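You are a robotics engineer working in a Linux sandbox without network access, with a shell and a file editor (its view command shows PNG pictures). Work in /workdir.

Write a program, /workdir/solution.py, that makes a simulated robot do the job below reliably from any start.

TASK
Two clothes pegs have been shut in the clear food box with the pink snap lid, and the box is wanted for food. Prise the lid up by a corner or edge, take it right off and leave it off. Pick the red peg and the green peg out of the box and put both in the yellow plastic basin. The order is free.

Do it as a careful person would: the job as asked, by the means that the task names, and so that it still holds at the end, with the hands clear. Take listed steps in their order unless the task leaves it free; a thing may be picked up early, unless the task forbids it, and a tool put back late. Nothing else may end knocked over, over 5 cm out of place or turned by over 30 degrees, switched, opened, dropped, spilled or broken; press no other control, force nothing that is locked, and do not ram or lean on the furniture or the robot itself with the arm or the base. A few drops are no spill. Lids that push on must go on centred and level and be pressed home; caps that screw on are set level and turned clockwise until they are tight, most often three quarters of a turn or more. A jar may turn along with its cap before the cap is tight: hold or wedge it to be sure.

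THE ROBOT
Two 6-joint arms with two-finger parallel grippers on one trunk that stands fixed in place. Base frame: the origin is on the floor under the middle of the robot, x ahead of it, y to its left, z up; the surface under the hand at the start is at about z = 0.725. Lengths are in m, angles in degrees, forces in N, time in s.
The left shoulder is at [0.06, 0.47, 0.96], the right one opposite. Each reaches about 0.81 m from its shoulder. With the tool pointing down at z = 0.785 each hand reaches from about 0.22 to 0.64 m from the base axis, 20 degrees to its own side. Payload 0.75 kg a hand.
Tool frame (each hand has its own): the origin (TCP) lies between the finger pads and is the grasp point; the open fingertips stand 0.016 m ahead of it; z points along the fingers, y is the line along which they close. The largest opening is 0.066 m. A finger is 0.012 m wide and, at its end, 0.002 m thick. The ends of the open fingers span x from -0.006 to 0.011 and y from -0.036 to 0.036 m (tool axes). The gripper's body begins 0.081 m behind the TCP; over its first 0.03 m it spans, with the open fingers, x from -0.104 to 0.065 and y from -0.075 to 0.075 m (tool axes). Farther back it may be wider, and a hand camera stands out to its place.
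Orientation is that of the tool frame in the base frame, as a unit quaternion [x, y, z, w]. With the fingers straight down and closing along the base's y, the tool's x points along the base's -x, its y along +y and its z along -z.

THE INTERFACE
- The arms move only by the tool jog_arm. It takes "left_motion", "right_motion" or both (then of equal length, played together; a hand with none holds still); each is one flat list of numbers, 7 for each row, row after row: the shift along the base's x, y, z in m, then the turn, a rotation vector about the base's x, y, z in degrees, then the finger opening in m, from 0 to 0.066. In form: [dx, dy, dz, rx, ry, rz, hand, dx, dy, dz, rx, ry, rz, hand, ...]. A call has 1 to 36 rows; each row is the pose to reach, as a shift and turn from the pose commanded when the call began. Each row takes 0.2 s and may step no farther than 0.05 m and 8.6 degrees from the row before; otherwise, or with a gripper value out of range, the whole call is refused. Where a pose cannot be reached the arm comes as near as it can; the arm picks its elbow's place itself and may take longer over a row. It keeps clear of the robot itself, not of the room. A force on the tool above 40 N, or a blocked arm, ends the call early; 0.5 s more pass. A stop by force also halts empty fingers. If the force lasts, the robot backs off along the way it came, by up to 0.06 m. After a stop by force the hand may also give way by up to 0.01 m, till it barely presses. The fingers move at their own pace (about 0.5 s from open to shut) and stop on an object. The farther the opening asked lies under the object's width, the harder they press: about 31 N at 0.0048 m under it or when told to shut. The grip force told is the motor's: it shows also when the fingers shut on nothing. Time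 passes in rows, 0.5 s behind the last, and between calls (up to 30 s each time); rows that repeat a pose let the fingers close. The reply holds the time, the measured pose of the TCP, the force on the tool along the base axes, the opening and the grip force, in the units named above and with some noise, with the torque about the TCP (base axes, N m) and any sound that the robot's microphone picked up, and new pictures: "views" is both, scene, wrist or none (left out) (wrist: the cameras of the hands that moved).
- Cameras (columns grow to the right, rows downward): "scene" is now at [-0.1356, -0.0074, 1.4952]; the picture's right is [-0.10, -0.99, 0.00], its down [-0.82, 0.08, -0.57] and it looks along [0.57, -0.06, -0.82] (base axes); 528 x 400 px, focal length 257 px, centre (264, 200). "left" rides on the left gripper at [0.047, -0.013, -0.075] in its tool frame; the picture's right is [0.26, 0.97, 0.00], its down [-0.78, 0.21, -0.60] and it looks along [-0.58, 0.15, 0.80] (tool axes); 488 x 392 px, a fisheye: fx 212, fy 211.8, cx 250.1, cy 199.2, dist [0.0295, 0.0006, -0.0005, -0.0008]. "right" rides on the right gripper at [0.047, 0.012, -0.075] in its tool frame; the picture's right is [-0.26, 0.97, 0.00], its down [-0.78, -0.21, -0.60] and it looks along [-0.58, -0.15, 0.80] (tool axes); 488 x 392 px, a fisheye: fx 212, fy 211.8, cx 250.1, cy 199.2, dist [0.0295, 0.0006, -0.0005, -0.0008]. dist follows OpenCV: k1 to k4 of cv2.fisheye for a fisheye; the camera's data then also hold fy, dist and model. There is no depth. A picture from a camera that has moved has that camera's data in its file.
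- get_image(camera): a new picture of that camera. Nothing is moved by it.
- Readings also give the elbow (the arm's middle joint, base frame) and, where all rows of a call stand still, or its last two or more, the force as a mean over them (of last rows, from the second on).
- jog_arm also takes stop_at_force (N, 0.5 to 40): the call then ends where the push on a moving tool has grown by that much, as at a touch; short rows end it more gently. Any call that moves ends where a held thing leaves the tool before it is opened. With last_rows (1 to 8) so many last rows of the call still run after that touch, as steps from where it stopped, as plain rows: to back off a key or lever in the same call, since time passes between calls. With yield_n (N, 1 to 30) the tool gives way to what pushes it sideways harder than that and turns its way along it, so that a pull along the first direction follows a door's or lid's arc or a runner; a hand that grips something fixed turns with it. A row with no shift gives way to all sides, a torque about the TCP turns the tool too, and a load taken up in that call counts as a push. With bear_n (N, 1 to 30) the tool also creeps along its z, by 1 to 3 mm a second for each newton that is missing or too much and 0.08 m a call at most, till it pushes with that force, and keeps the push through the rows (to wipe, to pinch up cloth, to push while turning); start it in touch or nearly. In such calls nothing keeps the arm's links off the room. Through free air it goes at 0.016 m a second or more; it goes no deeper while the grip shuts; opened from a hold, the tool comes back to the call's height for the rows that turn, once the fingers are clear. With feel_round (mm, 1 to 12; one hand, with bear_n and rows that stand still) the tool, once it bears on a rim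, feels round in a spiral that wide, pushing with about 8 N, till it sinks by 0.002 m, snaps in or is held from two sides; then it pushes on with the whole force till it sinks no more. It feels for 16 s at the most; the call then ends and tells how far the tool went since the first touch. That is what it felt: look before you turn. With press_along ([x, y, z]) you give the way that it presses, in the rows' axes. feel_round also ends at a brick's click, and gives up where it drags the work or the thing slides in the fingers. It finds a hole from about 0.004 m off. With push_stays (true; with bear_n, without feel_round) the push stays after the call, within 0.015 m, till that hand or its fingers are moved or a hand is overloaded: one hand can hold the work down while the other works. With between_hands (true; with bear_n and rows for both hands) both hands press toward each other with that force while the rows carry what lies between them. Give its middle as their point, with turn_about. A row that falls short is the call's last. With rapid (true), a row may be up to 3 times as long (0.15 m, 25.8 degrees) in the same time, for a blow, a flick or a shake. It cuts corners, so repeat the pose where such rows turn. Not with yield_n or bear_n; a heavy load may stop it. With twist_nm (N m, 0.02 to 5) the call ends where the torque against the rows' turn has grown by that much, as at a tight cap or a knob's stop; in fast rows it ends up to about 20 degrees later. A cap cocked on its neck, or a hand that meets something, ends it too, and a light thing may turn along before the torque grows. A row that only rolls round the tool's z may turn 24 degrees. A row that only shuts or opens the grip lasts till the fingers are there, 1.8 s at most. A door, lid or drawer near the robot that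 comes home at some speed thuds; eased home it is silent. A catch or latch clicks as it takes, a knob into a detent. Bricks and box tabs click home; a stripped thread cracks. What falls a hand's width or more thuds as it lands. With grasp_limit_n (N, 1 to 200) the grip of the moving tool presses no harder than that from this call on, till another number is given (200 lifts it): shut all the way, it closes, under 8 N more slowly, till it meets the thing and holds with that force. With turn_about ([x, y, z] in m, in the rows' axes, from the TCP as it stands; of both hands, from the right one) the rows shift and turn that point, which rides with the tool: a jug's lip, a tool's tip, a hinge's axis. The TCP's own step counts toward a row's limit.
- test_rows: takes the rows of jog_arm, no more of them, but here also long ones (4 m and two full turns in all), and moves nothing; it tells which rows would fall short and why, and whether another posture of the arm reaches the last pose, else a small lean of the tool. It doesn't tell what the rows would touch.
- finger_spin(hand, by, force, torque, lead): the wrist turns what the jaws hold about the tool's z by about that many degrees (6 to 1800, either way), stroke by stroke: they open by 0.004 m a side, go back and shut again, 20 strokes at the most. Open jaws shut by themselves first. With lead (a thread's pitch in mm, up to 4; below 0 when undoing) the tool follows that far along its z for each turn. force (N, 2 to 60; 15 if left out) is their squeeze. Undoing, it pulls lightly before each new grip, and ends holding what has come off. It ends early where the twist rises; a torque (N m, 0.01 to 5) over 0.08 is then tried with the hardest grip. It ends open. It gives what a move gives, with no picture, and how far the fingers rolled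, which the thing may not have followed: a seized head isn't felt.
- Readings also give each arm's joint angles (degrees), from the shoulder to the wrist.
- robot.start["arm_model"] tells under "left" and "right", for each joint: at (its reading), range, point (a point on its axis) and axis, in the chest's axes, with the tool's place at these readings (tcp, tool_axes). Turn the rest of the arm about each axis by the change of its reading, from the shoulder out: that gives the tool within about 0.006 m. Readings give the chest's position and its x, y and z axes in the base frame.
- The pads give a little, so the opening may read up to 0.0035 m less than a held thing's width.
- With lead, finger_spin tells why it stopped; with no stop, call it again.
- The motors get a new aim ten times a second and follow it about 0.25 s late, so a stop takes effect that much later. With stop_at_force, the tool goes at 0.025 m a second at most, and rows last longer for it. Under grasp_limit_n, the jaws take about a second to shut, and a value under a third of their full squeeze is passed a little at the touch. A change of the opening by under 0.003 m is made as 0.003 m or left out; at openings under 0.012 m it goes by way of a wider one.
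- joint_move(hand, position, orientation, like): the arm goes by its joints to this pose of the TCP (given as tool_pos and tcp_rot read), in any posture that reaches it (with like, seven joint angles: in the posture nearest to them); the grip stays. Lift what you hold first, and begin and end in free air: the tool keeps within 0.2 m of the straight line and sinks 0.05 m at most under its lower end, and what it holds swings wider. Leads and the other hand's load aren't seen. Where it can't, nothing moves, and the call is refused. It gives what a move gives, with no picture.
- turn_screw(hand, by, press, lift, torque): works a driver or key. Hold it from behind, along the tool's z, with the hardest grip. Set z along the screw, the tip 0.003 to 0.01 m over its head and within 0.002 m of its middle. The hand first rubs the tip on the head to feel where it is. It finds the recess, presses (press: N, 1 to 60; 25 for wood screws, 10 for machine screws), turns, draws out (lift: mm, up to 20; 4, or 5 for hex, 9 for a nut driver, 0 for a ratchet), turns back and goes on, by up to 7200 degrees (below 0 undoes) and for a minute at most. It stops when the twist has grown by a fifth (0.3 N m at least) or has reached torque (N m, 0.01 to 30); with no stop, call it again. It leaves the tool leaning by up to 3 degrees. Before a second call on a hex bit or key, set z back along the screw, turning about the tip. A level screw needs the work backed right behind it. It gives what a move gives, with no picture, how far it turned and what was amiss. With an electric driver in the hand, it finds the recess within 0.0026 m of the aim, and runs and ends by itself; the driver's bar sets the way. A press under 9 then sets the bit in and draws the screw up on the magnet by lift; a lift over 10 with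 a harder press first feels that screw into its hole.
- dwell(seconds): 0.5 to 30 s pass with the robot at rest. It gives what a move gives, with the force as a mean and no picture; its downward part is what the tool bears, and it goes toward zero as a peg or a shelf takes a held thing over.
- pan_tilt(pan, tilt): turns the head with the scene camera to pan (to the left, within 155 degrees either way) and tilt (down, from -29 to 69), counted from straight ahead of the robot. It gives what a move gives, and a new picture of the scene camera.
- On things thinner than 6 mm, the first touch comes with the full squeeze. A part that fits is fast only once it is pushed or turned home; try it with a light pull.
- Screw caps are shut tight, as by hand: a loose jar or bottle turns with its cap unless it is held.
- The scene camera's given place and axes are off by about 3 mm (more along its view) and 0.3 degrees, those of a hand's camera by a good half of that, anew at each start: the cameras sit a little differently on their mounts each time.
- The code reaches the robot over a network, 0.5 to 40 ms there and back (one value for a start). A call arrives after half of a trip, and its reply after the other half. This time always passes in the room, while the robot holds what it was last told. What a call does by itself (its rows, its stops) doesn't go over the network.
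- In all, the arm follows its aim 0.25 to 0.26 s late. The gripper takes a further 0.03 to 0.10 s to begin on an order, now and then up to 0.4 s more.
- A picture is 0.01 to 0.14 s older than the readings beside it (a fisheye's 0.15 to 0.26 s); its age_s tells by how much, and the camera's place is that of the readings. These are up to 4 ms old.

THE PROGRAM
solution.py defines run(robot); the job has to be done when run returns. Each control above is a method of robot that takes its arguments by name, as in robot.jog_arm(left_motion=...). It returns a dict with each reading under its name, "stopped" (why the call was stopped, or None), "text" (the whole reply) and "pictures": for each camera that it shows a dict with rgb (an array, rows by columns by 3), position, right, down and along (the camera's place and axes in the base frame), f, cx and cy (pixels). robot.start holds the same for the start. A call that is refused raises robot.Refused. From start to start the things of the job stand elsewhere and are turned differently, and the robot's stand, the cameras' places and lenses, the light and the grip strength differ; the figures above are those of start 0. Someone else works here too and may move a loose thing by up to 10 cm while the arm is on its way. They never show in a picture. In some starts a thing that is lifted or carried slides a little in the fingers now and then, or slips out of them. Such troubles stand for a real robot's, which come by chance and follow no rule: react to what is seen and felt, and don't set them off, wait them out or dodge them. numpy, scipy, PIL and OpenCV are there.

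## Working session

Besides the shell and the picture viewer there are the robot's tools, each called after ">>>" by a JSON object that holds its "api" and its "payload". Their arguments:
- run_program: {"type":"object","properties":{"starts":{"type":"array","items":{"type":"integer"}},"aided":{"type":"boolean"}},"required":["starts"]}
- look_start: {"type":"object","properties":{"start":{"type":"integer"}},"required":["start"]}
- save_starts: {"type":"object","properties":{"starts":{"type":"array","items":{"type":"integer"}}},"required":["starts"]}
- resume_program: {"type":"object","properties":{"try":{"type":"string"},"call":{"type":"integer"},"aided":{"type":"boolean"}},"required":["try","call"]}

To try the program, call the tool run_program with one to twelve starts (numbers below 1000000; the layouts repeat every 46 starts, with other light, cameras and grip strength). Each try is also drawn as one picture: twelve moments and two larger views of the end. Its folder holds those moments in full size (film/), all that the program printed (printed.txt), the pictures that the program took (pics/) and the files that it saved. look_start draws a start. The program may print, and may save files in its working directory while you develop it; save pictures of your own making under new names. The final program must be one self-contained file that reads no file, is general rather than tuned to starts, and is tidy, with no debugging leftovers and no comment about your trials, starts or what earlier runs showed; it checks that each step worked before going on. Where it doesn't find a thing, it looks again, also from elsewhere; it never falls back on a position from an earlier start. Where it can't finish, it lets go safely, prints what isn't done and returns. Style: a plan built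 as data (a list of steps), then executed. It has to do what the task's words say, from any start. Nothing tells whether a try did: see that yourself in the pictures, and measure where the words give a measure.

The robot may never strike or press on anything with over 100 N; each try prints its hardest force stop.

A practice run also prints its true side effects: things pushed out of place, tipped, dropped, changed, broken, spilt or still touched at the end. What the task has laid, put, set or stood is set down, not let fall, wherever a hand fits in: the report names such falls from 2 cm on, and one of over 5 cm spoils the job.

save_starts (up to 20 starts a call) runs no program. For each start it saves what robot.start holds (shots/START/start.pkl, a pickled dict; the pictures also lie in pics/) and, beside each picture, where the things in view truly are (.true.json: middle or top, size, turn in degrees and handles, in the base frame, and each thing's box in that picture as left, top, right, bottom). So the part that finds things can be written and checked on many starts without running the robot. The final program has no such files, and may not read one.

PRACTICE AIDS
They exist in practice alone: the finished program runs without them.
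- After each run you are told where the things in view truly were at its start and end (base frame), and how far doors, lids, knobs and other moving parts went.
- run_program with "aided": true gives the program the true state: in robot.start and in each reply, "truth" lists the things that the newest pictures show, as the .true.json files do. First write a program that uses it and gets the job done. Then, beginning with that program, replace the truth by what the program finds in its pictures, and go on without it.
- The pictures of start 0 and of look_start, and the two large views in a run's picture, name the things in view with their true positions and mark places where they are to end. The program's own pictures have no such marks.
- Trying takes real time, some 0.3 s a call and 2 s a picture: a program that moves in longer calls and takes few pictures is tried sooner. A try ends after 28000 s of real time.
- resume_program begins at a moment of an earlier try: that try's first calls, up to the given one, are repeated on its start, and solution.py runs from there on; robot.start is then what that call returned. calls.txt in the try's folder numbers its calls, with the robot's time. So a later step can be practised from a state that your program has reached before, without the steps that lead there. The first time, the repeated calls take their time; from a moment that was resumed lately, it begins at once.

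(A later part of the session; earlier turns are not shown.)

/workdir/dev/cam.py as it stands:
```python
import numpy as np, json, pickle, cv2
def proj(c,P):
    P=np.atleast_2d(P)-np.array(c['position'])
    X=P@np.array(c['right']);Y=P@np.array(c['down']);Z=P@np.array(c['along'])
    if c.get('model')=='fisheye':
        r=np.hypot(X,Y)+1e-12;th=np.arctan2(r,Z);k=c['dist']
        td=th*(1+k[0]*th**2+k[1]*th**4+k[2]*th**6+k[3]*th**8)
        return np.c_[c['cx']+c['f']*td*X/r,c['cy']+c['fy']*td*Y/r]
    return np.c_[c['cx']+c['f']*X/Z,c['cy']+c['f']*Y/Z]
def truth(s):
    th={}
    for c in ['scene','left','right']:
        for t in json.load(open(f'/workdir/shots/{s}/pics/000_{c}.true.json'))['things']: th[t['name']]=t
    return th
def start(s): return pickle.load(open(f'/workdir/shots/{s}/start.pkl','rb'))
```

View /workdir/dev/o.png

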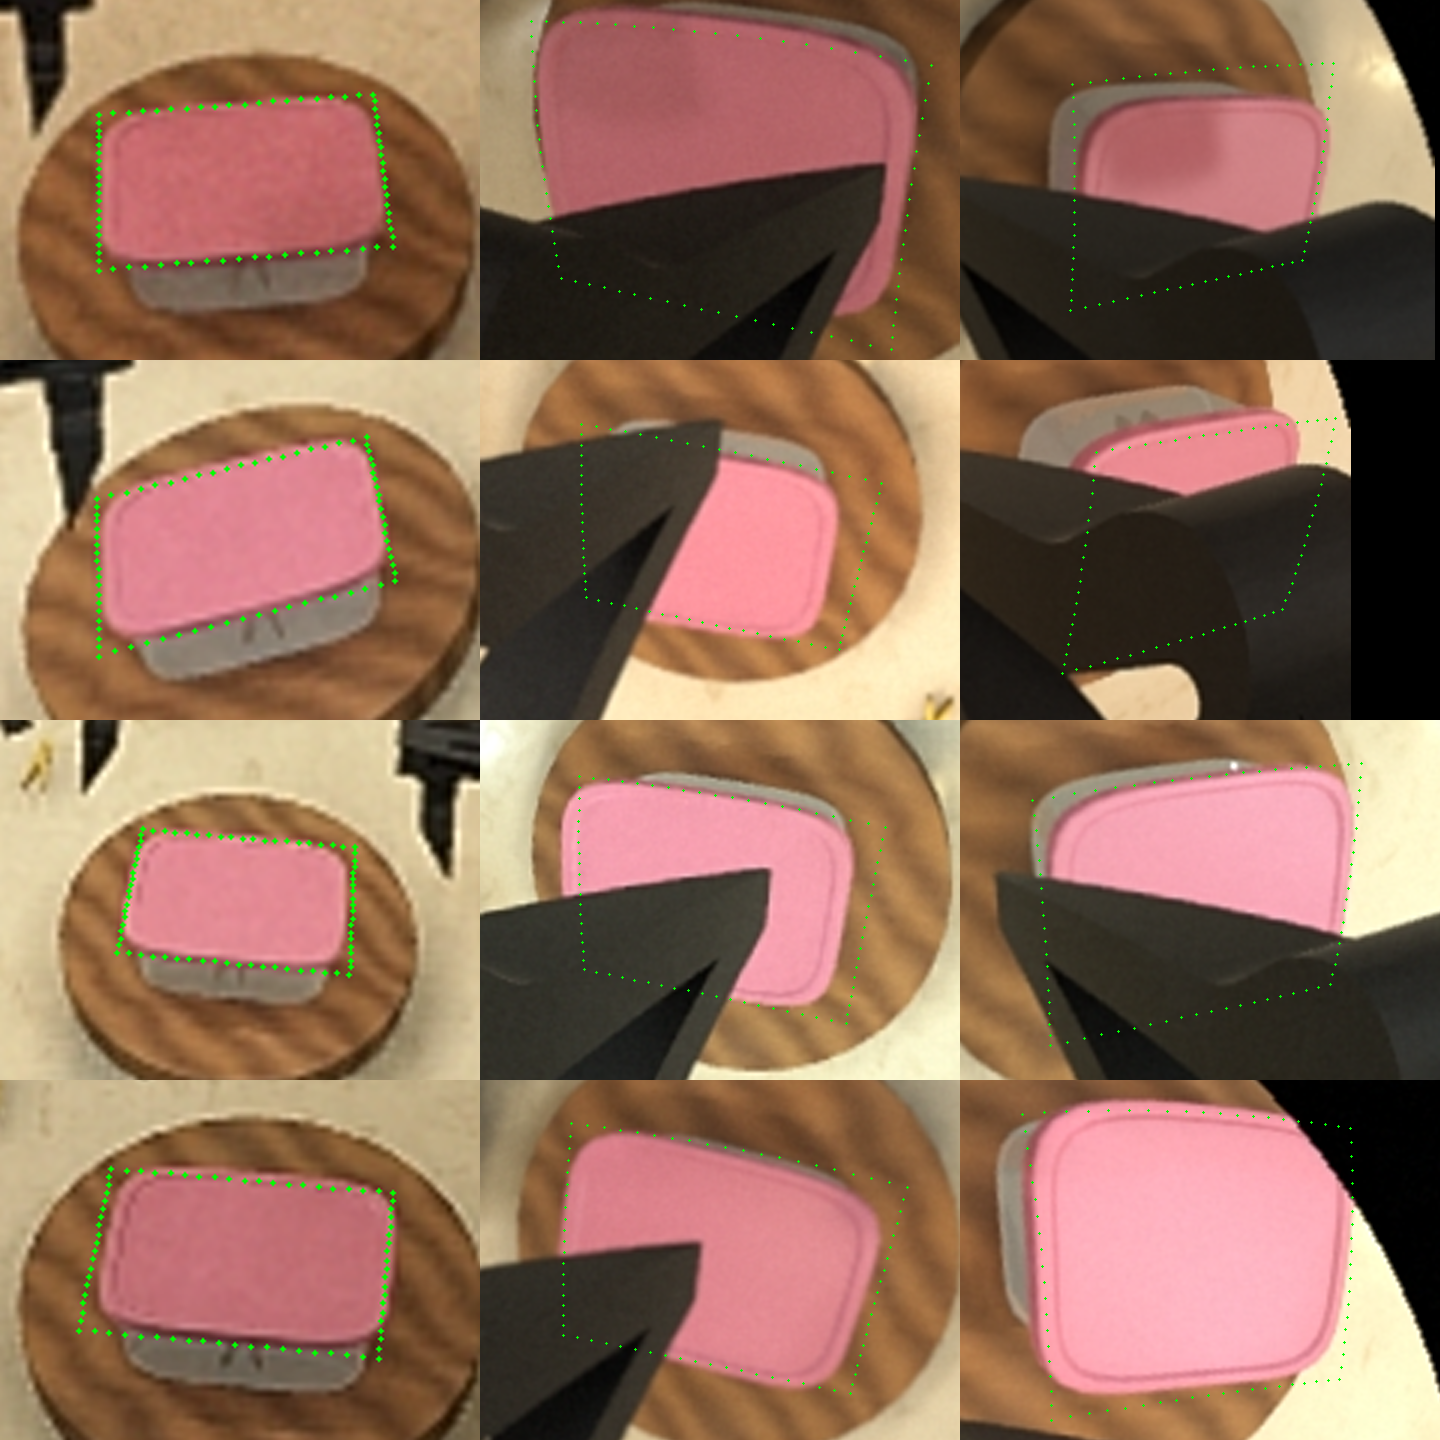

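```bash
cd /workdir; cat > dev/lib0.py <<'E'
import numpy as np, cv2, pickle, json
from scipy.spatial.transform import Rotation as Rot
np.set_printoptions(precision=4, suppress=True, linewidth=200)
def unit(v): v=np.asarray(v,float); return v/np.linalg.norm(v)
def frame(z,x):
    z=unit(z); x=np.asarray(x,float); x=unit(x-z*(x@z)); return np.c_[x,np.cross(z,x),z]
def aim(az,pitch,roll=0):
    """az heading, pitch below horizontal, roll 0: camera below (tool x down/back)"""
    a,p=np.radians([az,pitch])
    z=np.array([np.cos(a)*np.cos(p),np.sin(a)*np.cos(p),-np.sin(p)])
    x=np.array([-np.cos(a)*np.sin(p),-np.sin(a)*np.sin(p),-np.cos(p)])
    return frame(z,x)@Rot.from_euler('z',roll,degrees=True).as_matrix()
class Bot:
    def __init__(s,robot):
        s.r=robot; s.last=robot.start; s.cmd={}; s.grip={}; s.n=0
        for h in ('left','right'):
            s.cmd[h]=s.pose(h); s.grip[h]=s.last[h+'_opening']
    def pose(s,h): return np.array(s.last[h+'_tool_pos']),Rot.from_quat(s.last[h+'_tcp_rot']).as_matrix()
    def rows(s,h,p,R,grip,step=0.04,turn=8,n=None,hold=0):
        p0,R0=s.cmd[h]; d=p-p0; w=np.degrees(Rot.from_matrix(R@R0.T).as_rotvec())
        n=n or max(1,int(np.ceil(max(np.linalg.norm(d)/step,np.linalg.norm(w)/turn))))
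        return [list(d*k/n)+list(w*k/n)+[grip] for k in list(range(1,n+1))+[n]*hold]
    def go(s,h,p=None,R=None,grip=None,step=0.04,turn=8,hold=0,tag='',**kw):
        p=s.cmd[h][0] if p is None else np.asarray(p,float); R=s.cmd[h][1] if R is None else R
        grip=s.grip[h] if grip is None else grip
        rows=s.rows(h,p,R,grip,step,turn,hold=hold)
        before=s.pose(h)
        if len(rows)>36:
            r=rows[29]; p0,R0=s.cmd[h]
            s.go(h,p0+r[:3],Rot.from_rotvec(np.radians(r[3:6])).as_matrix()@R0,grip,step,turn)
            return s.go(h,p,R,grip,step,turn,hold,tag,**kw)
        s.last=s.r.jog_arm(**{h+'_motion':[float(v) for r in rows for v in r]},**kw)
        s.grip[h]=grip
        s.cmd[h]=(p,R) if not s.last['stopped'] else s.pose(h)
        s.rep(h,tag); return s.last
    def by(s,h,d,**kw): return s.go(h,s.cmd[h][0]+d,**kw)
    def jm(s,h,p,R,like=None):
        kw={} if like is None else dict(like=[float(v) for v in like])
        s.last=s.r.joint_move(hand=h,position=[float(v) for v in p],orientation=[float(v) for v in Rot.from_matrix(R).as_quat()],**kw)
        s.cmd[h]=(np.array(p,float),R); s.rep(h,'jm')
    def rep(s,h,tag=''):
        p,R=s.pose(h); L=s.last
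        print(f"[{L['clock']}] {tag} {h} p",p,'err',(p-s.cmd[h][0])*1000,'rerr',np.degrees(Rot.from_matrix(R@s.cmd[h][1].T).as_rotvec()).round(1),'F',L[h+'_wrist_force'],'T',L[h+'_torque'],'op',L[h+'_opening'],L[h+'_grasp_force'],'q',L[h+'_joint angles'],'STOP '+str(L['stopped']) if L['stopped'] else '')
        extra={k:v for k,v in L.items() if not k.startswith(('left_','right_','chest','head')) and k not in('pictures','text','clock','stopped','truth')}
        if extra: print('     extra',extra)
        if L.get('truth'): s.tr(L['truth'])
    def tr(s,T):
        for t in T:
            if t['name'] in('lid','food box') or ('peg' in t['name'] and 'jaw' not in t['name']): print('      ',t['name'],t['centre'],t.get('yaw'),t.get('tilt'),t.get('foot_top_z'))
    def shot(s,c,name=None):
        r=s.r.get_image(camera=c); p=r['pictures'][c]
        s.n+=1
        pickle.dump(dict(pic=p,read={k:v for k,v in s.last.items() if k!='pictures'},truth=r.get('truth')),open(f'{name or "s"}_{s.n:02d}_{c}.pkl','wb'))
        if r.get('truth'): s.tr(r['truth'])
        return p
E
cat > dev/e1.py <<'E'
def run(robot):
    b=Bot(robot)
    print(robot.start['truth'])
    c=np.array([t['centre'] for t in robot.start['truth'] if t['name']=='lid'][0])
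    b.go('left',c+[-0.06,0.0,0.13],aim(0,90)); print(b.last['text'])
    b.shot('left')
    b.go('left',c+[0,0.16,0.08],aim(-60,45,0))
    b.shot('left')
    b.go('left',c+[0,0.16,0.06],aim(-70,15,90))
    b.shot('left')
    b.go('left',c+[0,0.13,0.0],aim(-90,0,90))
    b.shot('left');b.shot('scene')
    b.go('left',c+[0,0.115,0.0],aim(-90,0,90))
    b.shot('left')
    b.go('right',c+[-0.07,-0.13,0.06],aim(60,10,-90))
    b.shot('right')
    b.go('right',c+[-0.07,-0.11,0.0],aim(60,0,-90))
    b.shot('right');b.shot('scene');b.shot('left')
    print(robot.test_rows(right_motion=[0,0.3,0,0,0,0,0.066]))
E
cat dev/lib0.py dev/e1.py > solution.py
```

```text
(no output)
```

>>> {"api": "run_program", "payload": {"starts": [1], "aided": true}}

```text
start 1: the program ran to its end; ended at 13 s after 18 calls; force stops 0; side effects: none; picture: runs/004_start1/film.png
truly, at the start (base frame, m): food box middle [0.408, 0.1, 0.789], turned 90.0 degrees; plastic basin middle [0.443, -0.183, 0.751], turned 169.0 degrees; lid middle [0.408, 0.1, 0.816], turned 90.0 degrees; round chopping board middle [0.428, 0.1, 0.742], turned 90.0 degrees; clothes peg middle [0.609, 0.294, 0.73], turned 90.0 degrees; clothes peg jaw middle [0.609, 0.305, 0.73], turned to -0.0 degrees (shut 0.0, open 26.0)
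truly, at the end (base frame, m): food box middle [0.408, 0.1, 0.789], turned 90.0 degrees; clothes peg middle [0.399, 0.094, 0.769], turned 90.0 degrees; plastic basin middle [0.443, -0.183, 0.751], turned 169.0 degrees; clothes peg middle [0.424, 0.114, 0.769], turned 90.0 degrees; lid middle [0.408, 0.1, 0.816], turned 90.0 degrees; clothes peg jaw middle [0.399, 0.105, 0.769], turned to -0.0 degrees (shut 0.0, open 26.0); clothes peg jaw middle [0.424, 0.125, 0.769], turned to -0.0 degrees (shut 0.0, open 26.0); round chopping board middle [0.428, 0.1, 0.742], turned 90.0 degrees
truly, parts that move: clothes peg jaw turns from 0 (shut) to 26 (open) degrees: -0 at the start, -0 to -0 on the way, -0 at the end; clothes peg jaw turns from 0 (shut) to 26 (open) degrees: -0 at the start, -0 to -0 on the way, -0 at the end; clothes peg jaw turns from 0 (shut) to 26 (open) degrees: -0 at the start, -0 to -0 on the way, -0 at the end; clothes peg jaw turns from 0 (shut) to 26 (open) degrees: -0 at the start, -0 to -0 on the way, -0 at the end
 0.769] 90.0 0 [0.764, 0.775]
       lid [0.408, 0.1, 0.816] 90.0 0 [0.811, 0.821]
       clothes peg [0.609, 0.294, 0.73] 90.0 0 [0.725, 0.736]
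       food box [0.408, 0.1, 0.789] 90.0 0 [0.76, 0.817]
       clothes peg [0.399, 0.094, 0.769] 90.0 0 [0.764, 0.775]
       clothes peg [0.424, 0.114, 0.769] 90.0 0 [0.764, 0.775]
       lid [0.408, 0.1, 0.816] 90.0 0 [0.811, 0.821]
       clothes peg [0.609, 0.294, 0.73] 90.0 0 [0.725, 0.736]
       food box [0.408, 0.1, 0.789] 90.0 0 [0.76, 0.817]
       clothes peg [0.399, 0.094, 0.769] 90.0 0 [0.764, 0.775]
       clothes peg [0.424, 0.114, 0.769] 90.0 0 [0.764, 0.775]
       lid [0.408, 0.1, 0.816] 90.0 0 [0.811, 0.821]
       food box [0.408, 0.1, 0.789] 90.0 0 [0.76, 0.817]
       clothes peg [0.399, 0.094, 0.769] 90.0 0 [0.764, 0.775]
       clothes peg [0.424, 0.114, 0.769] 90.0 0 [0.764, 0.775]
       lid [0.408, 0.1, 0.816] 90.0 0 [0.811, 0.821]
{'stopped': None, 'text': "right hand would fall short: row 1 (row 1: the arm would meet the robot's body; short by 0.182 m and 0.0 degrees; no clear posture reaches the last pose from here)", 'right hand would fall short': "row 1 (row 1: the arm would meet the robot's body; short by 0.182 m and 0.0 degrees; no clear posture reaches the last pose from here)", 'truth': [{'name': 'food box', 'centre': [0.408, 0.1, 0.789], 'size': [0.151, 0.108, 0.057], 'yaw': 90.0, 'tilt': 0, 'foot_top_z': [0.76, 0.817]}, {'name': 'clothes peg', 'centre': [0.399, 0.094, 0.769], 'size': [0.011, 0.062, 0.011], 'yaw': 90.0, 'tilt': 0, 'foot_top_z': [0.764, 0.775]}, {'name': 'plastic basin', 'centre': [0.443, -0.183, 0.751], 'size': [0.14, 0.14, 0.051], 'yaw': 169.0, 'tilt': 0, 'foot_top_z': [0.725, 0.776]}, {'name': 'clothes peg', 'centre': [0.424, 0.114, 0.769], 'size': [0.011, 0.062, 0.011], 'yaw': 90.0, 'tilt': 0, 'foot_top_z': [0.764, 0.775]}, {'name': 'lid', 'centre': [0.408, 0.1, 0.816], 'size': [0.163, 0.116, 0.01], 'yaw': 90.0, 'tilt':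 0, 'foot_top_z': [0.811, 0.821]}, {'name': 'clothes peg jaw', 'centre': [0.399, 0.105, 0.769], 'moves': 'turns', 'axis': [0.0, 0.0, 1.0], 'pivot': [0.398, 0.1, 0.769], 'now': -0.0, 'shut_open': [0.0, 26.0]}, {'name': 'clothes peg jaw', 'centre': [0.424, 0.125, 0.769], 'moves': 'turns', 'axis': [0.0, 0.0, 1.0], 'pivot': [0.423, 0.12, 0.769], 'now': -0.0, 'shut_open': [0.0, 26.0]}, {'name': 'round chopping board', 'centre': [0.428, 0.1, 0.742], 'size': [0.28, 0.28, 0.035], 'yaw': 90.0, 'tilt': 0, 'foot_top_z': [0.725, 0.76]}], 'pictures': {}}
```

```bash
cd /workdir; ls runs/004_start1 runs/004_start1/*/; grep -v '^      ' runs/004_start1/printed.txt | cut -c1-330 | head -50; cat runs/004_start1/calls.txt | cut -c1-200
```

```text
runs/004_start1:
calls.txt
film
film.png
pics
printed.txt
s_01_left.pkl
s_02_left.pkl
s_03_left.pkl
s_04_left.pkl
s_05_scene.pkl
s_06_left.pkl
s_07_right.pkl
s_08_right.pkl
s_09_scene.pkl
s_10_left.pkl
solution.py

runs/004_start1/film/:
00_0s.png
01_0s.png
02_6s.png
03_6s.png
04_7s.png
05_7s.png
06_12s.png
07_12s.png
08_13s.png
09_13s.png
10_13s.png
11_13s.png

runs/004_start1/pics/:
000_left.json
000_left.png
000_right.json
000_right.png
000_scene.json
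000_scene.png
002_left.json
002_left.png
004_left.json
004_left.png
007_left.json
007_left.png
009_left.json
009_left.png
010_scene.json
010_scene.png
012_left.json
012_left.png
015_right.json
015_right.png
017_right.json
017_right.png
018_scene.json
018_scene.png
019_left.json
019_left.png
[{'name': 'food box', 'centre': [0.408, 0.1, 0.789], 'size': [0.151, 0.108, 0.057], 'yaw': 90.0, 'tilt': 0, 'foot_top_z': [0.76, 0.817]}, {'name': 'plastic basin', 'centre': [0.443, -0.183, 0.751], 'size': [0.14, 0.14, 0.051], 'yaw': 169.0, 'tilt': 0, 'foot_top_z': [0.725, 0.776]}, {'name': 'lid', 'centre': [0.408, 0.1, 0.816], 
[1.4]  left p [0.3487 0.1034 0.9477] err [0.7 3.4 1.7] rerr [0. 0. 0.] F [-11.2, 14.1, -4.2] T [-0.35, -0.16, -0.01] op 0.0659 0.1 q [51.8, 23.3, 0.0, 79.1, 0.1, 77.6, 51.7] 
     extra {"left joints allow a turn about the tool's z of": [220.0, -120.0]}
clock: 1.4
left_tool_pos: [0.3487, 0.1034, 0.9477]
left_tcp_rot: [0.0, 1.0, 0.0, 0.0]
left_wrist_force: [-11.2, 14.1, -4.2]
left_torque: [-0.35, -0.16, -0.01]
left_opening: 0.0659
left_grasp_force: 0.1
left_joint angles: [51.8, 23.3, 0.0, 79.1, 0.1, 77.6, 51.7]
left_elbow: [0.167, 0.3339, 1.212]
right_tool_pos: [0.3348, -0.1159, 1.0304]
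right_tcp_rot: [0.0, 1.0, -0.006, -0.002]
right_wrist_force: [-2.4, -3.8, -2.8]
right_torque: [0.27, -0.12, 0.0]
right_opening: 0.0659
right_grasp_force: 0.0
right_joint angles: [52.3, 18.4, 0.0, 70.9, -0.1, 91.5, 52.2]
right_elbow: [0.152, -0.3511, 1.226]
left joints allow a turn about the tool's z of: [220.0, -120.0]
chest position: [-0.0001, 0.0001, 0.9599]
chest axes: [[1.0, 0.0, 0.0], [0.0, 1.0, 0.0], [0.0, 0.0, 1.0]]
head pan, tilt: [-18.4, 59.2]
[4.0]  left p [0.4094 0.2581 0.9038] err [ 1.4 -1.9  7.8] rerr [-0.5 -0.2 -0.6] F [1.3, -1.7, 5.2] T [0.26, -0.14, 0.15] op 0.0659 0.1 q [17.4, 4.0, 0.0, 130.9, 75.2, 30.5, -106.4] 
     extra {"left joints allow a turn about the tool's z of": [70.0, -280.0]}
[5.8]  left p [0.4103 0.2591 0.8975] err [ 2.3 -0.9 21.5] rerr [-6.8 51.8 32.4] F [0.9, -2.6, 5.7] T [0.34, 0.03, 0.28] op 0.0659 0.1 q [14.5, 7.3, 0.0, 137.4, 107.5, 37.8, -175.5] 
     extra {'left hand out of reach, approached as far as the arm can': 'row 6 (row 6: joint 6 at its end (1 is at the shoulder); short by 0.003 m and 9.0 degrees)', "left joints allow a turn about the tool's z of": [0.0, -350.0]}
[6.6]  left p [0.4074 0.2586 0.8933] err [-0.6 28.6 77.3] rerr [15.5 60.4 42.5] F [-7.4, -0.5, 4.5] T [0.27, 0.03, 0.28] op 0.0659 0.1 q [13.9, 8.3, 0.0, 137.4, 106.5, 39.4, -175.5] 
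     extra {'left hand out of reach, approached as far as the arm can': 'row 1 (row 1: joint 6 at its end (1 is at the shoulder); short by 0.015 m and 5.0 degrees)', "left joints allow a turn about the tool's z of": [0.0, -350.0]}
[7.4]  left p [0.4062 0.2456 0.8927] err [-1.8 30.6 76.7] rerr [15.6 60.9 42.2] F [-11.2, 6.4, 3.9] T [-0.22, -0.06, -0.3] op 0.0659 0.2 q [16.5, 8.8, 0.0, 136.8, 108.6, 38.1, -175.4] 
     extra {"left joints allow a turn about the tool's z of": [0.0, -350.0]}
[12.0]  right p [ 0.3346 -0.0337  0.8891] err [-3.4 -3.7 13.1] rerr [-0.2  6.2 -5.7] F [-2.2, 0.0, 6.1] T [-0.38, 0.32, -0.06] op 0.0659 0.1 q [59.3, 26.1, 0.0, 126.9, -174.9, 49.7, 92.8] 
     extra {'right hand out of reach, approached as far as the arm can': 'row 20 (row 20: joint 4 at its end (1 is at the shoulder); short by 0.009 m and 8.0 degrees)', "right joints allow a turn about the tool's z of": [80.0, -260.0]}
[12.9]  right p [ 0.336  -0.0189  0.8319] err [-2.  -8.9 15.9] rerr [-1.1  7.1 -4.9] F [-3.9, -8.5, 8.4] T [-0.31, 0.17, 0.08] op 0.0659 0.0 q [60.5, 43.4, 0.0, 121.0, -174.5, 69.6, 93.9] 
     extra {'right hand out of reach, approached as far as the arm can': "row 2 (row 2: the arm would meet the robot's body; short by 0.005 m and 1.0 degrees)", "right joints allow a turn about the tool's z of": [80.0, 0.0]}
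{'stopped': None, 'text': "right hand would fall short: row 1 (row 1: the arm would meet the robot's body; short by 0.182 m and 0.0 degrees; no clear posture reaches the last pose from here)", 'right hand would fall short': "row 1 (row 1: the arm would meet the robot's body; short by 0.182 m and 0.0 degrees; no clear posture rea
1 1.4 s jog_arm
2 1.4 s get_image
3 4.0 s jog_arm
4 4.0 s get_image
5 5.8 s jog_arm
6 5.8 s get_image
7 6.6 s jog_arm
8 6.6 s get_image
9 6.6 s get_image
10 7.4 s jog_arm
11 7.4 s get_image
12 12.0 s jog_arm
13 12.0 s get_image
14 12.9 s jog_arm
15 12.9 s get_image
16 13.0 s get_image
17 13.0 s get_image
18 13.0 s test_rows
```

View /workdir/runs/004_start1/film.png

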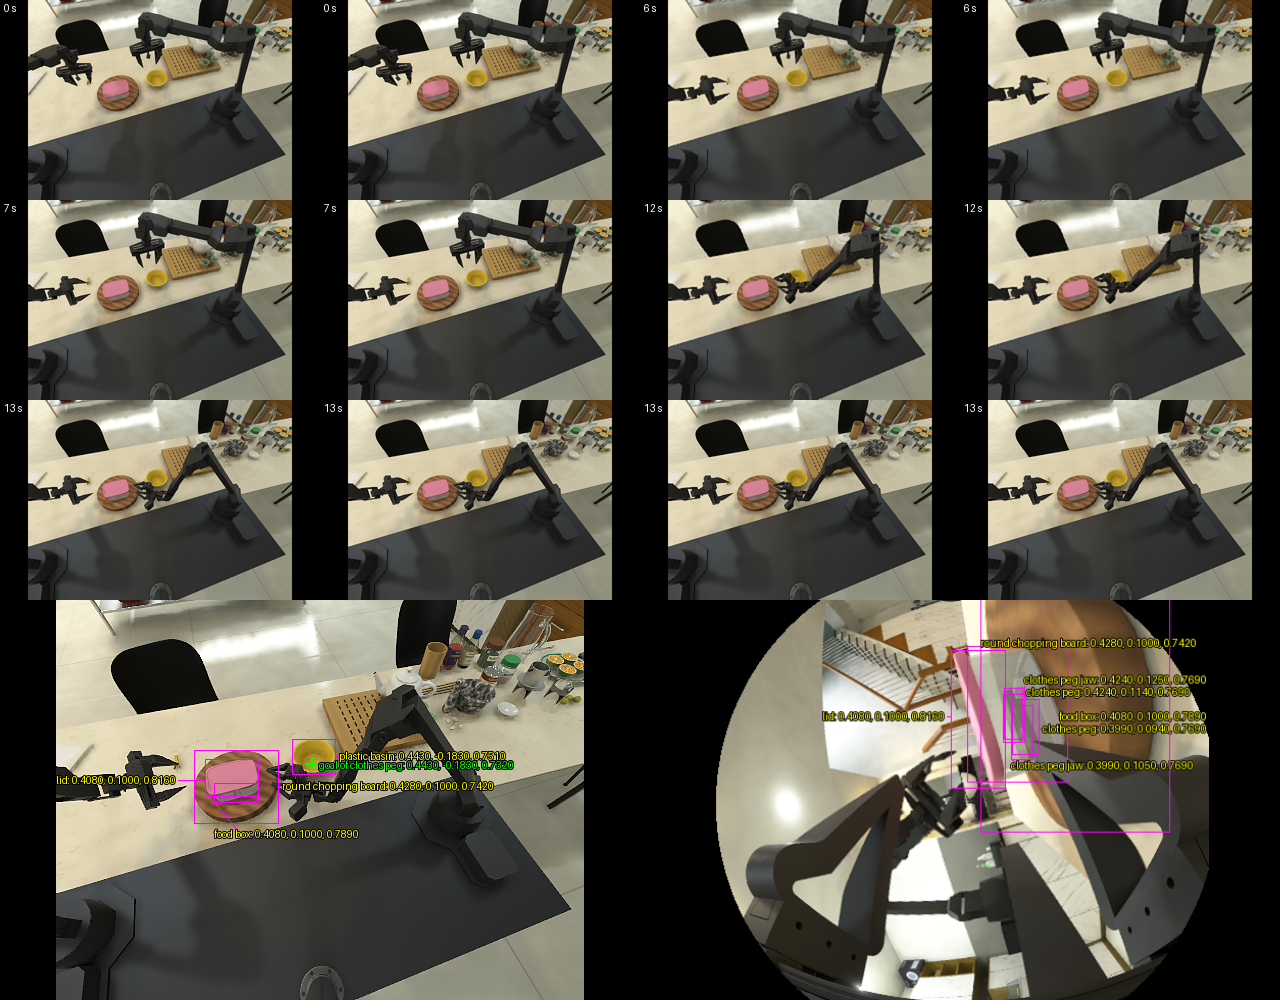

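```bash
cd /workdir; cat > dev/show.py <<'E'
import sys,numpy as np
from PIL import Image,ImageDraw
# usage: show.py out scale cols file[:l,t,r,b] ...
out,S,cols=sys.argv[1],float(sys.argv[2]),int(sys.argv[3]); ims=[]
import pickle
for a in sys.argv[4:]:
    f,*c=a.split(':')
    im=Image.fromarray(pickle.load(open(f,'rb'))['pic']['rgb']) if f.endswith('.pkl') else Image.open(f).convert('RGB')
    if c: im=im.crop([int(v) for v in c[0].split(',')])
    im=im.resize((int(im.width*S),int(im.height*S)),Image.BICUBIC)
    ImageDraw.Draw(im).text((3,3),'/'.join(f.split('/')[-3:]),fill=(0,255,0))
    ims.append(im)
w=max(i.width for i in ims);h=max(i.height for i in ims)
M=Image.new('RGB',(w*cols,h*((len(ims)+cols-1)//cols)))
for k,i in enumerate(ims): M.paste(i,(k%cols*w,k//cols*h))
M.save(out)
E
R=runs/004_start1; python3 dev/show.py dev/o.png 1.6 2 $R/s_01_left.pkl $R/s_02_left.pkl $R/s_07_right.pkl $R/s_08_right.pkl;  python3 dev/show.py dev/o2.png 5 1 $R/s_08_right.pkl:200,0,460,230
```

```text
(no output)
```

View /workdir/dev/o.png

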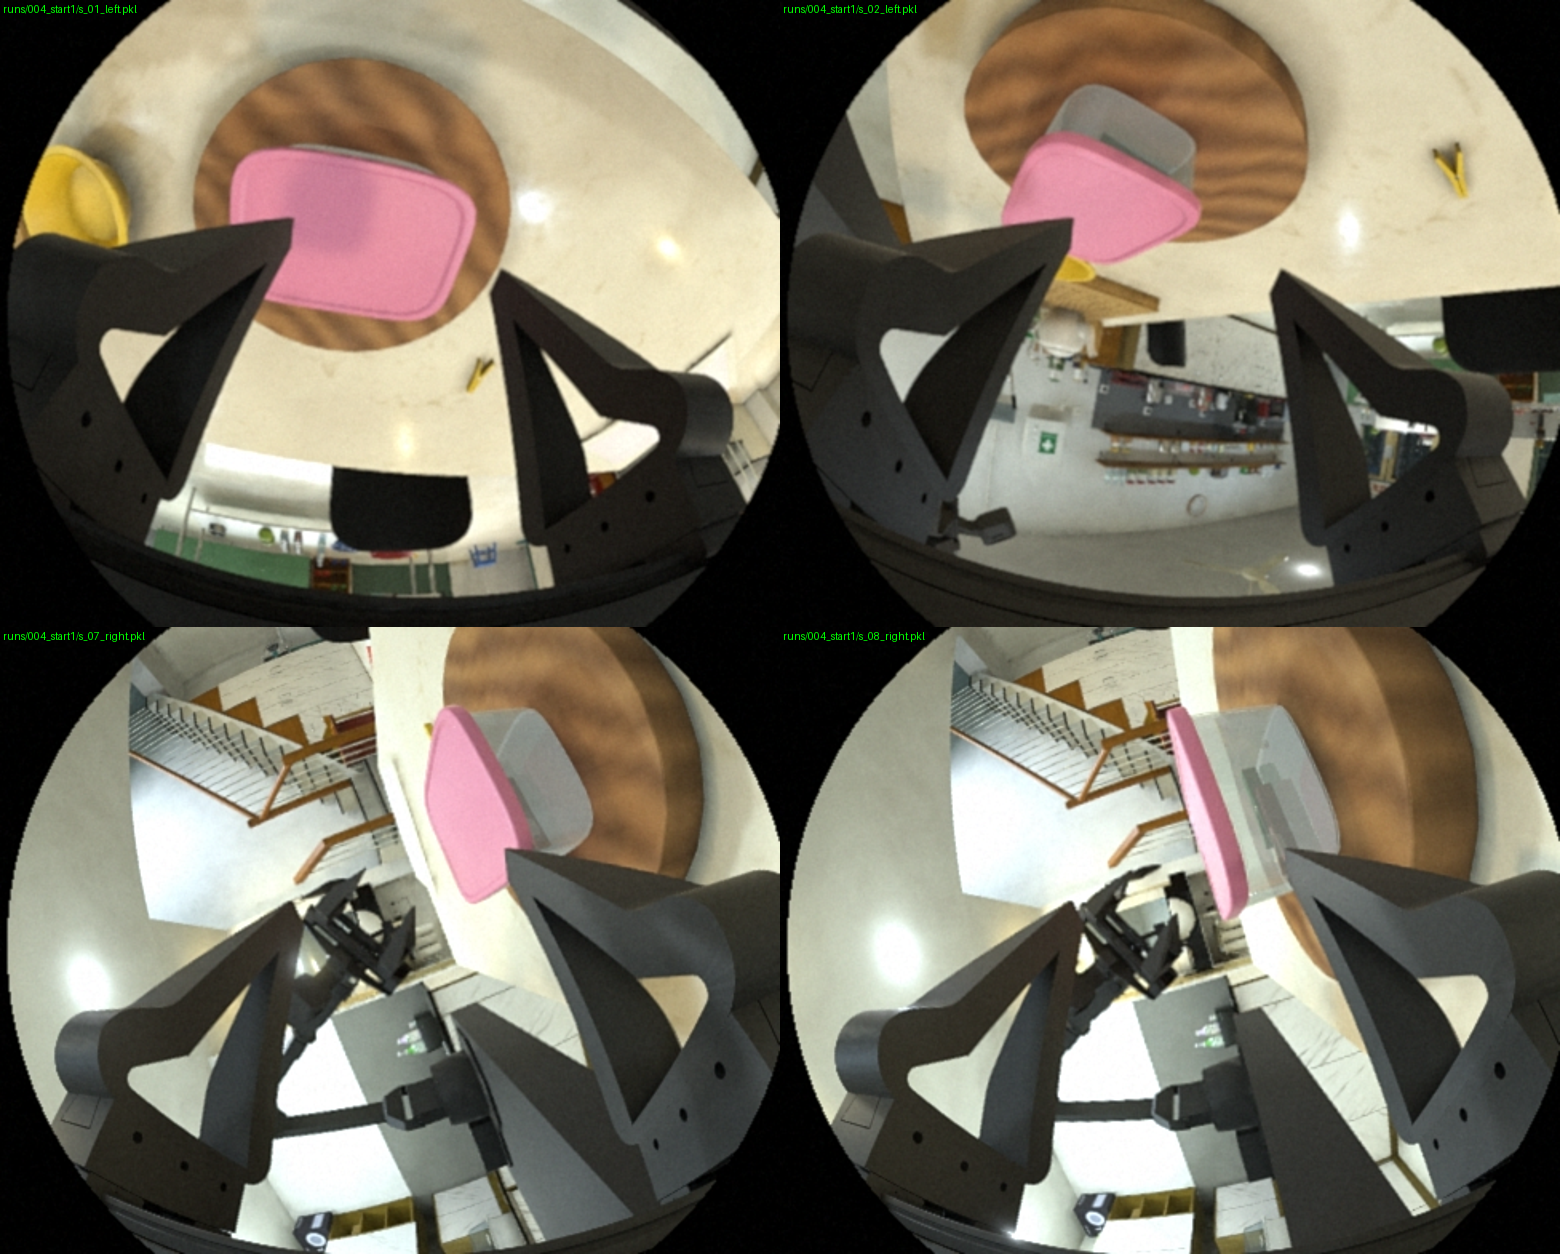

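View /workdir/dev/o2.png

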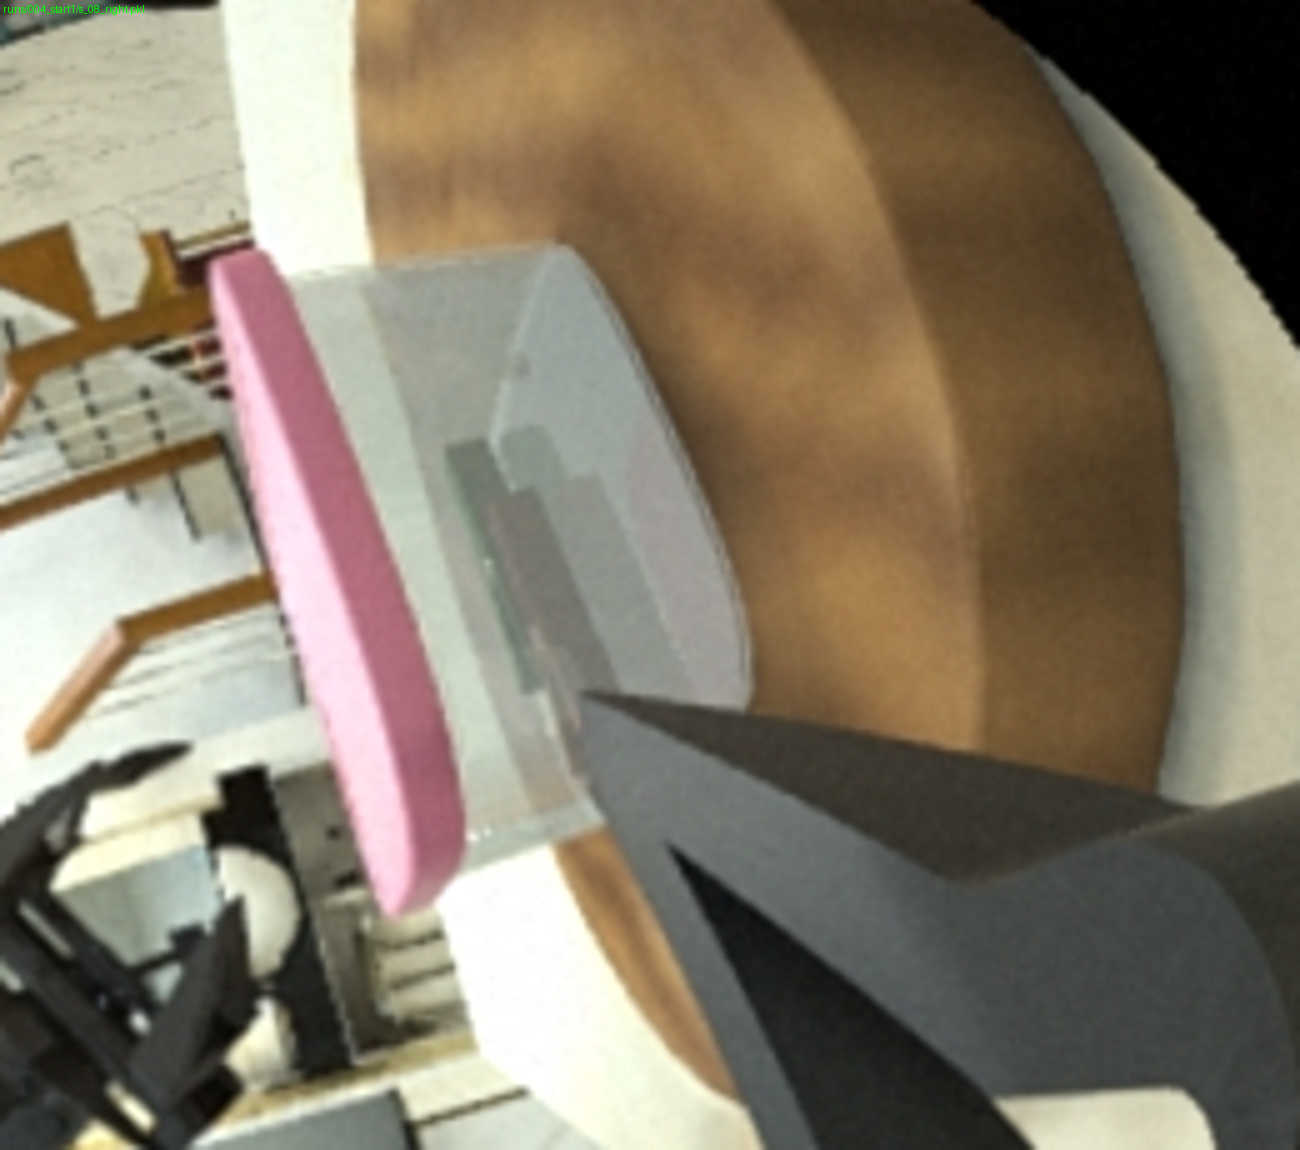

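```bash
cd /workdir; cat > dev/col.py <<'E'
import sys; sys.path.insert(0,'dev')
from cam import *
from PIL import Image
W=900
pl=np.full((W,W,3),255,np.uint8)
def put(c,col):
    u,v=np.log((c[0]+5)/(c[1]+5)),np.log((c[2]+5)/(c[1]+5))
    cv2.circle(pl,(int(200+u*600),int(200-v*400)),2,col,-1); return u,v
for k in np.arange(-2,2,0.2):
    cv2.line(pl,(int(200+k*600),0),(int(200+k*600),W),(220,220,220));cv2.line(pl,(0,int(200-k*400)),(W,int(200-k*400)),(220,220,220))
    cv2.putText(pl,'%.1f'%k,(int(200+k*600),12),0,.4,(0,0,0));cv2.putText(pl,'%.1f'%k,(2,int(200-k*400)),0,.4,(0,0,0))
for s in range(48):
    d=start(s);t=truth(s);L=np.array(t['lid']['centre']);B=np.array(t['plastic basin']['centre'])
    for c in ['scene','left','right']:
        p=d['pictures'][c];im=cv2.blur(p['rgb'],(3,3)).astype(float)
        def at(P,col):
            x,y=proj(p,P)[0].astype(int)
            if 0<=x<im.shape[1] and 0<=y<im.shape[0] and im[y,x].max()>80: put(im[y,x],col)
        at(L+[0,0,.005],(255,0,200) if c=='scene' else (120,0,255))
        at(B+[0.01,0,0],(200,200,0))
        at(L+[0.02,0.115,-0.056],(140,70,0));at(L+[0.02,-0.115,-0.056],(140,70,0))
        at(L+[0,0.22,-0.09],(0,160,160))
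Image.fromarray(pl).save('dev/o.png')
E
python3 dev/col.py
```

```text
(no output)
```

View /workdir/dev/o.png

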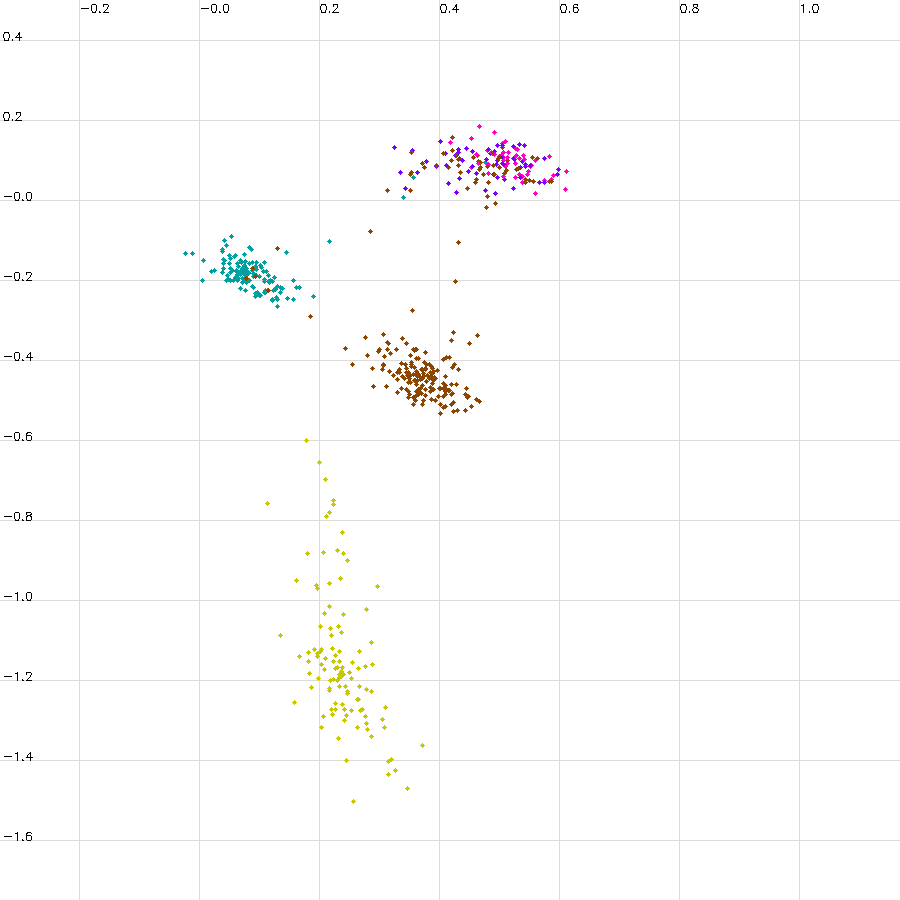

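```bash
cd /workdir; cat > dev/fing.py <<'E'
import sys; sys.path.insert(0,'dev')
from cam import *
from PIL import Image
from scipy.spatial.transform import Rotation as Rot
out=[]
for c in ['left','right']:
    ims=np.array([start(s)['pictures'][c]['rgb'] for s in [4,9,26,35]]).astype(float)
    d=start(26);p=d['pictures'][c]
    R=Rot.from_quat(d[c+'_tcp_rot']).as_matrix();t=np.array(d[c+'_tool_pos'])
    print(c,R.T@(p['position']-t),R.T@p['right'],R.T@p['down'],R.T@p['along'])
    S=3
    im=cv2.resize((255*(p['rgb']/255.)**0.6).astype(np.uint8),None,fx=S,fy=S,interpolation=cv2.INTER_CUBIC)
    for sg in(-1,1):
        for P in [(-0.006,0.033,0.016),(0.006,0.033,0.016),(0.006,0.035,0.016),(0,0.033,0)]:
            q=(proj(p,R@(np.array(P)*[1,sg,1])+t)[0]+.5)*S
            cv2.circle(im,tuple(q.astype(int)),2,(0,255,0),-1)
    for k in range(0,488,50): cv2.line(im,(k*S,330),(k*S,340),(255,0,0));cv2.putText(im,str(k),(k*S,355),0,.5,(255,0,0))
    for k in range(0,392,50): cv2.line(im,(720,k*S),(740,k*S),(255,0,0));cv2.putText(im,str(k),(745,k*S),0,.5,(255,0,0))
    out.append(im[320:1080])
Image.fromarray(np.vstack(out)).save('dev/o.png')
E
python3 dev/fing.py
```

```text
left [ 0.0473253  -0.01319217 -0.07503794] [ 0.25710187  0.96644262 -0.00170562] [-0.77555604  0.20520934 -0.59707084] [-0.57662975  0.1548098   0.80223199]
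right [ 0.0471296   0.01328492 -0.07602685] [-2.56557919e-01  9.66521372e-01 -5.67559243e-04] [-0.77532096 -0.20611878 -0.59704019] [-0.57710966 -0.15272253  0.80229376]
```

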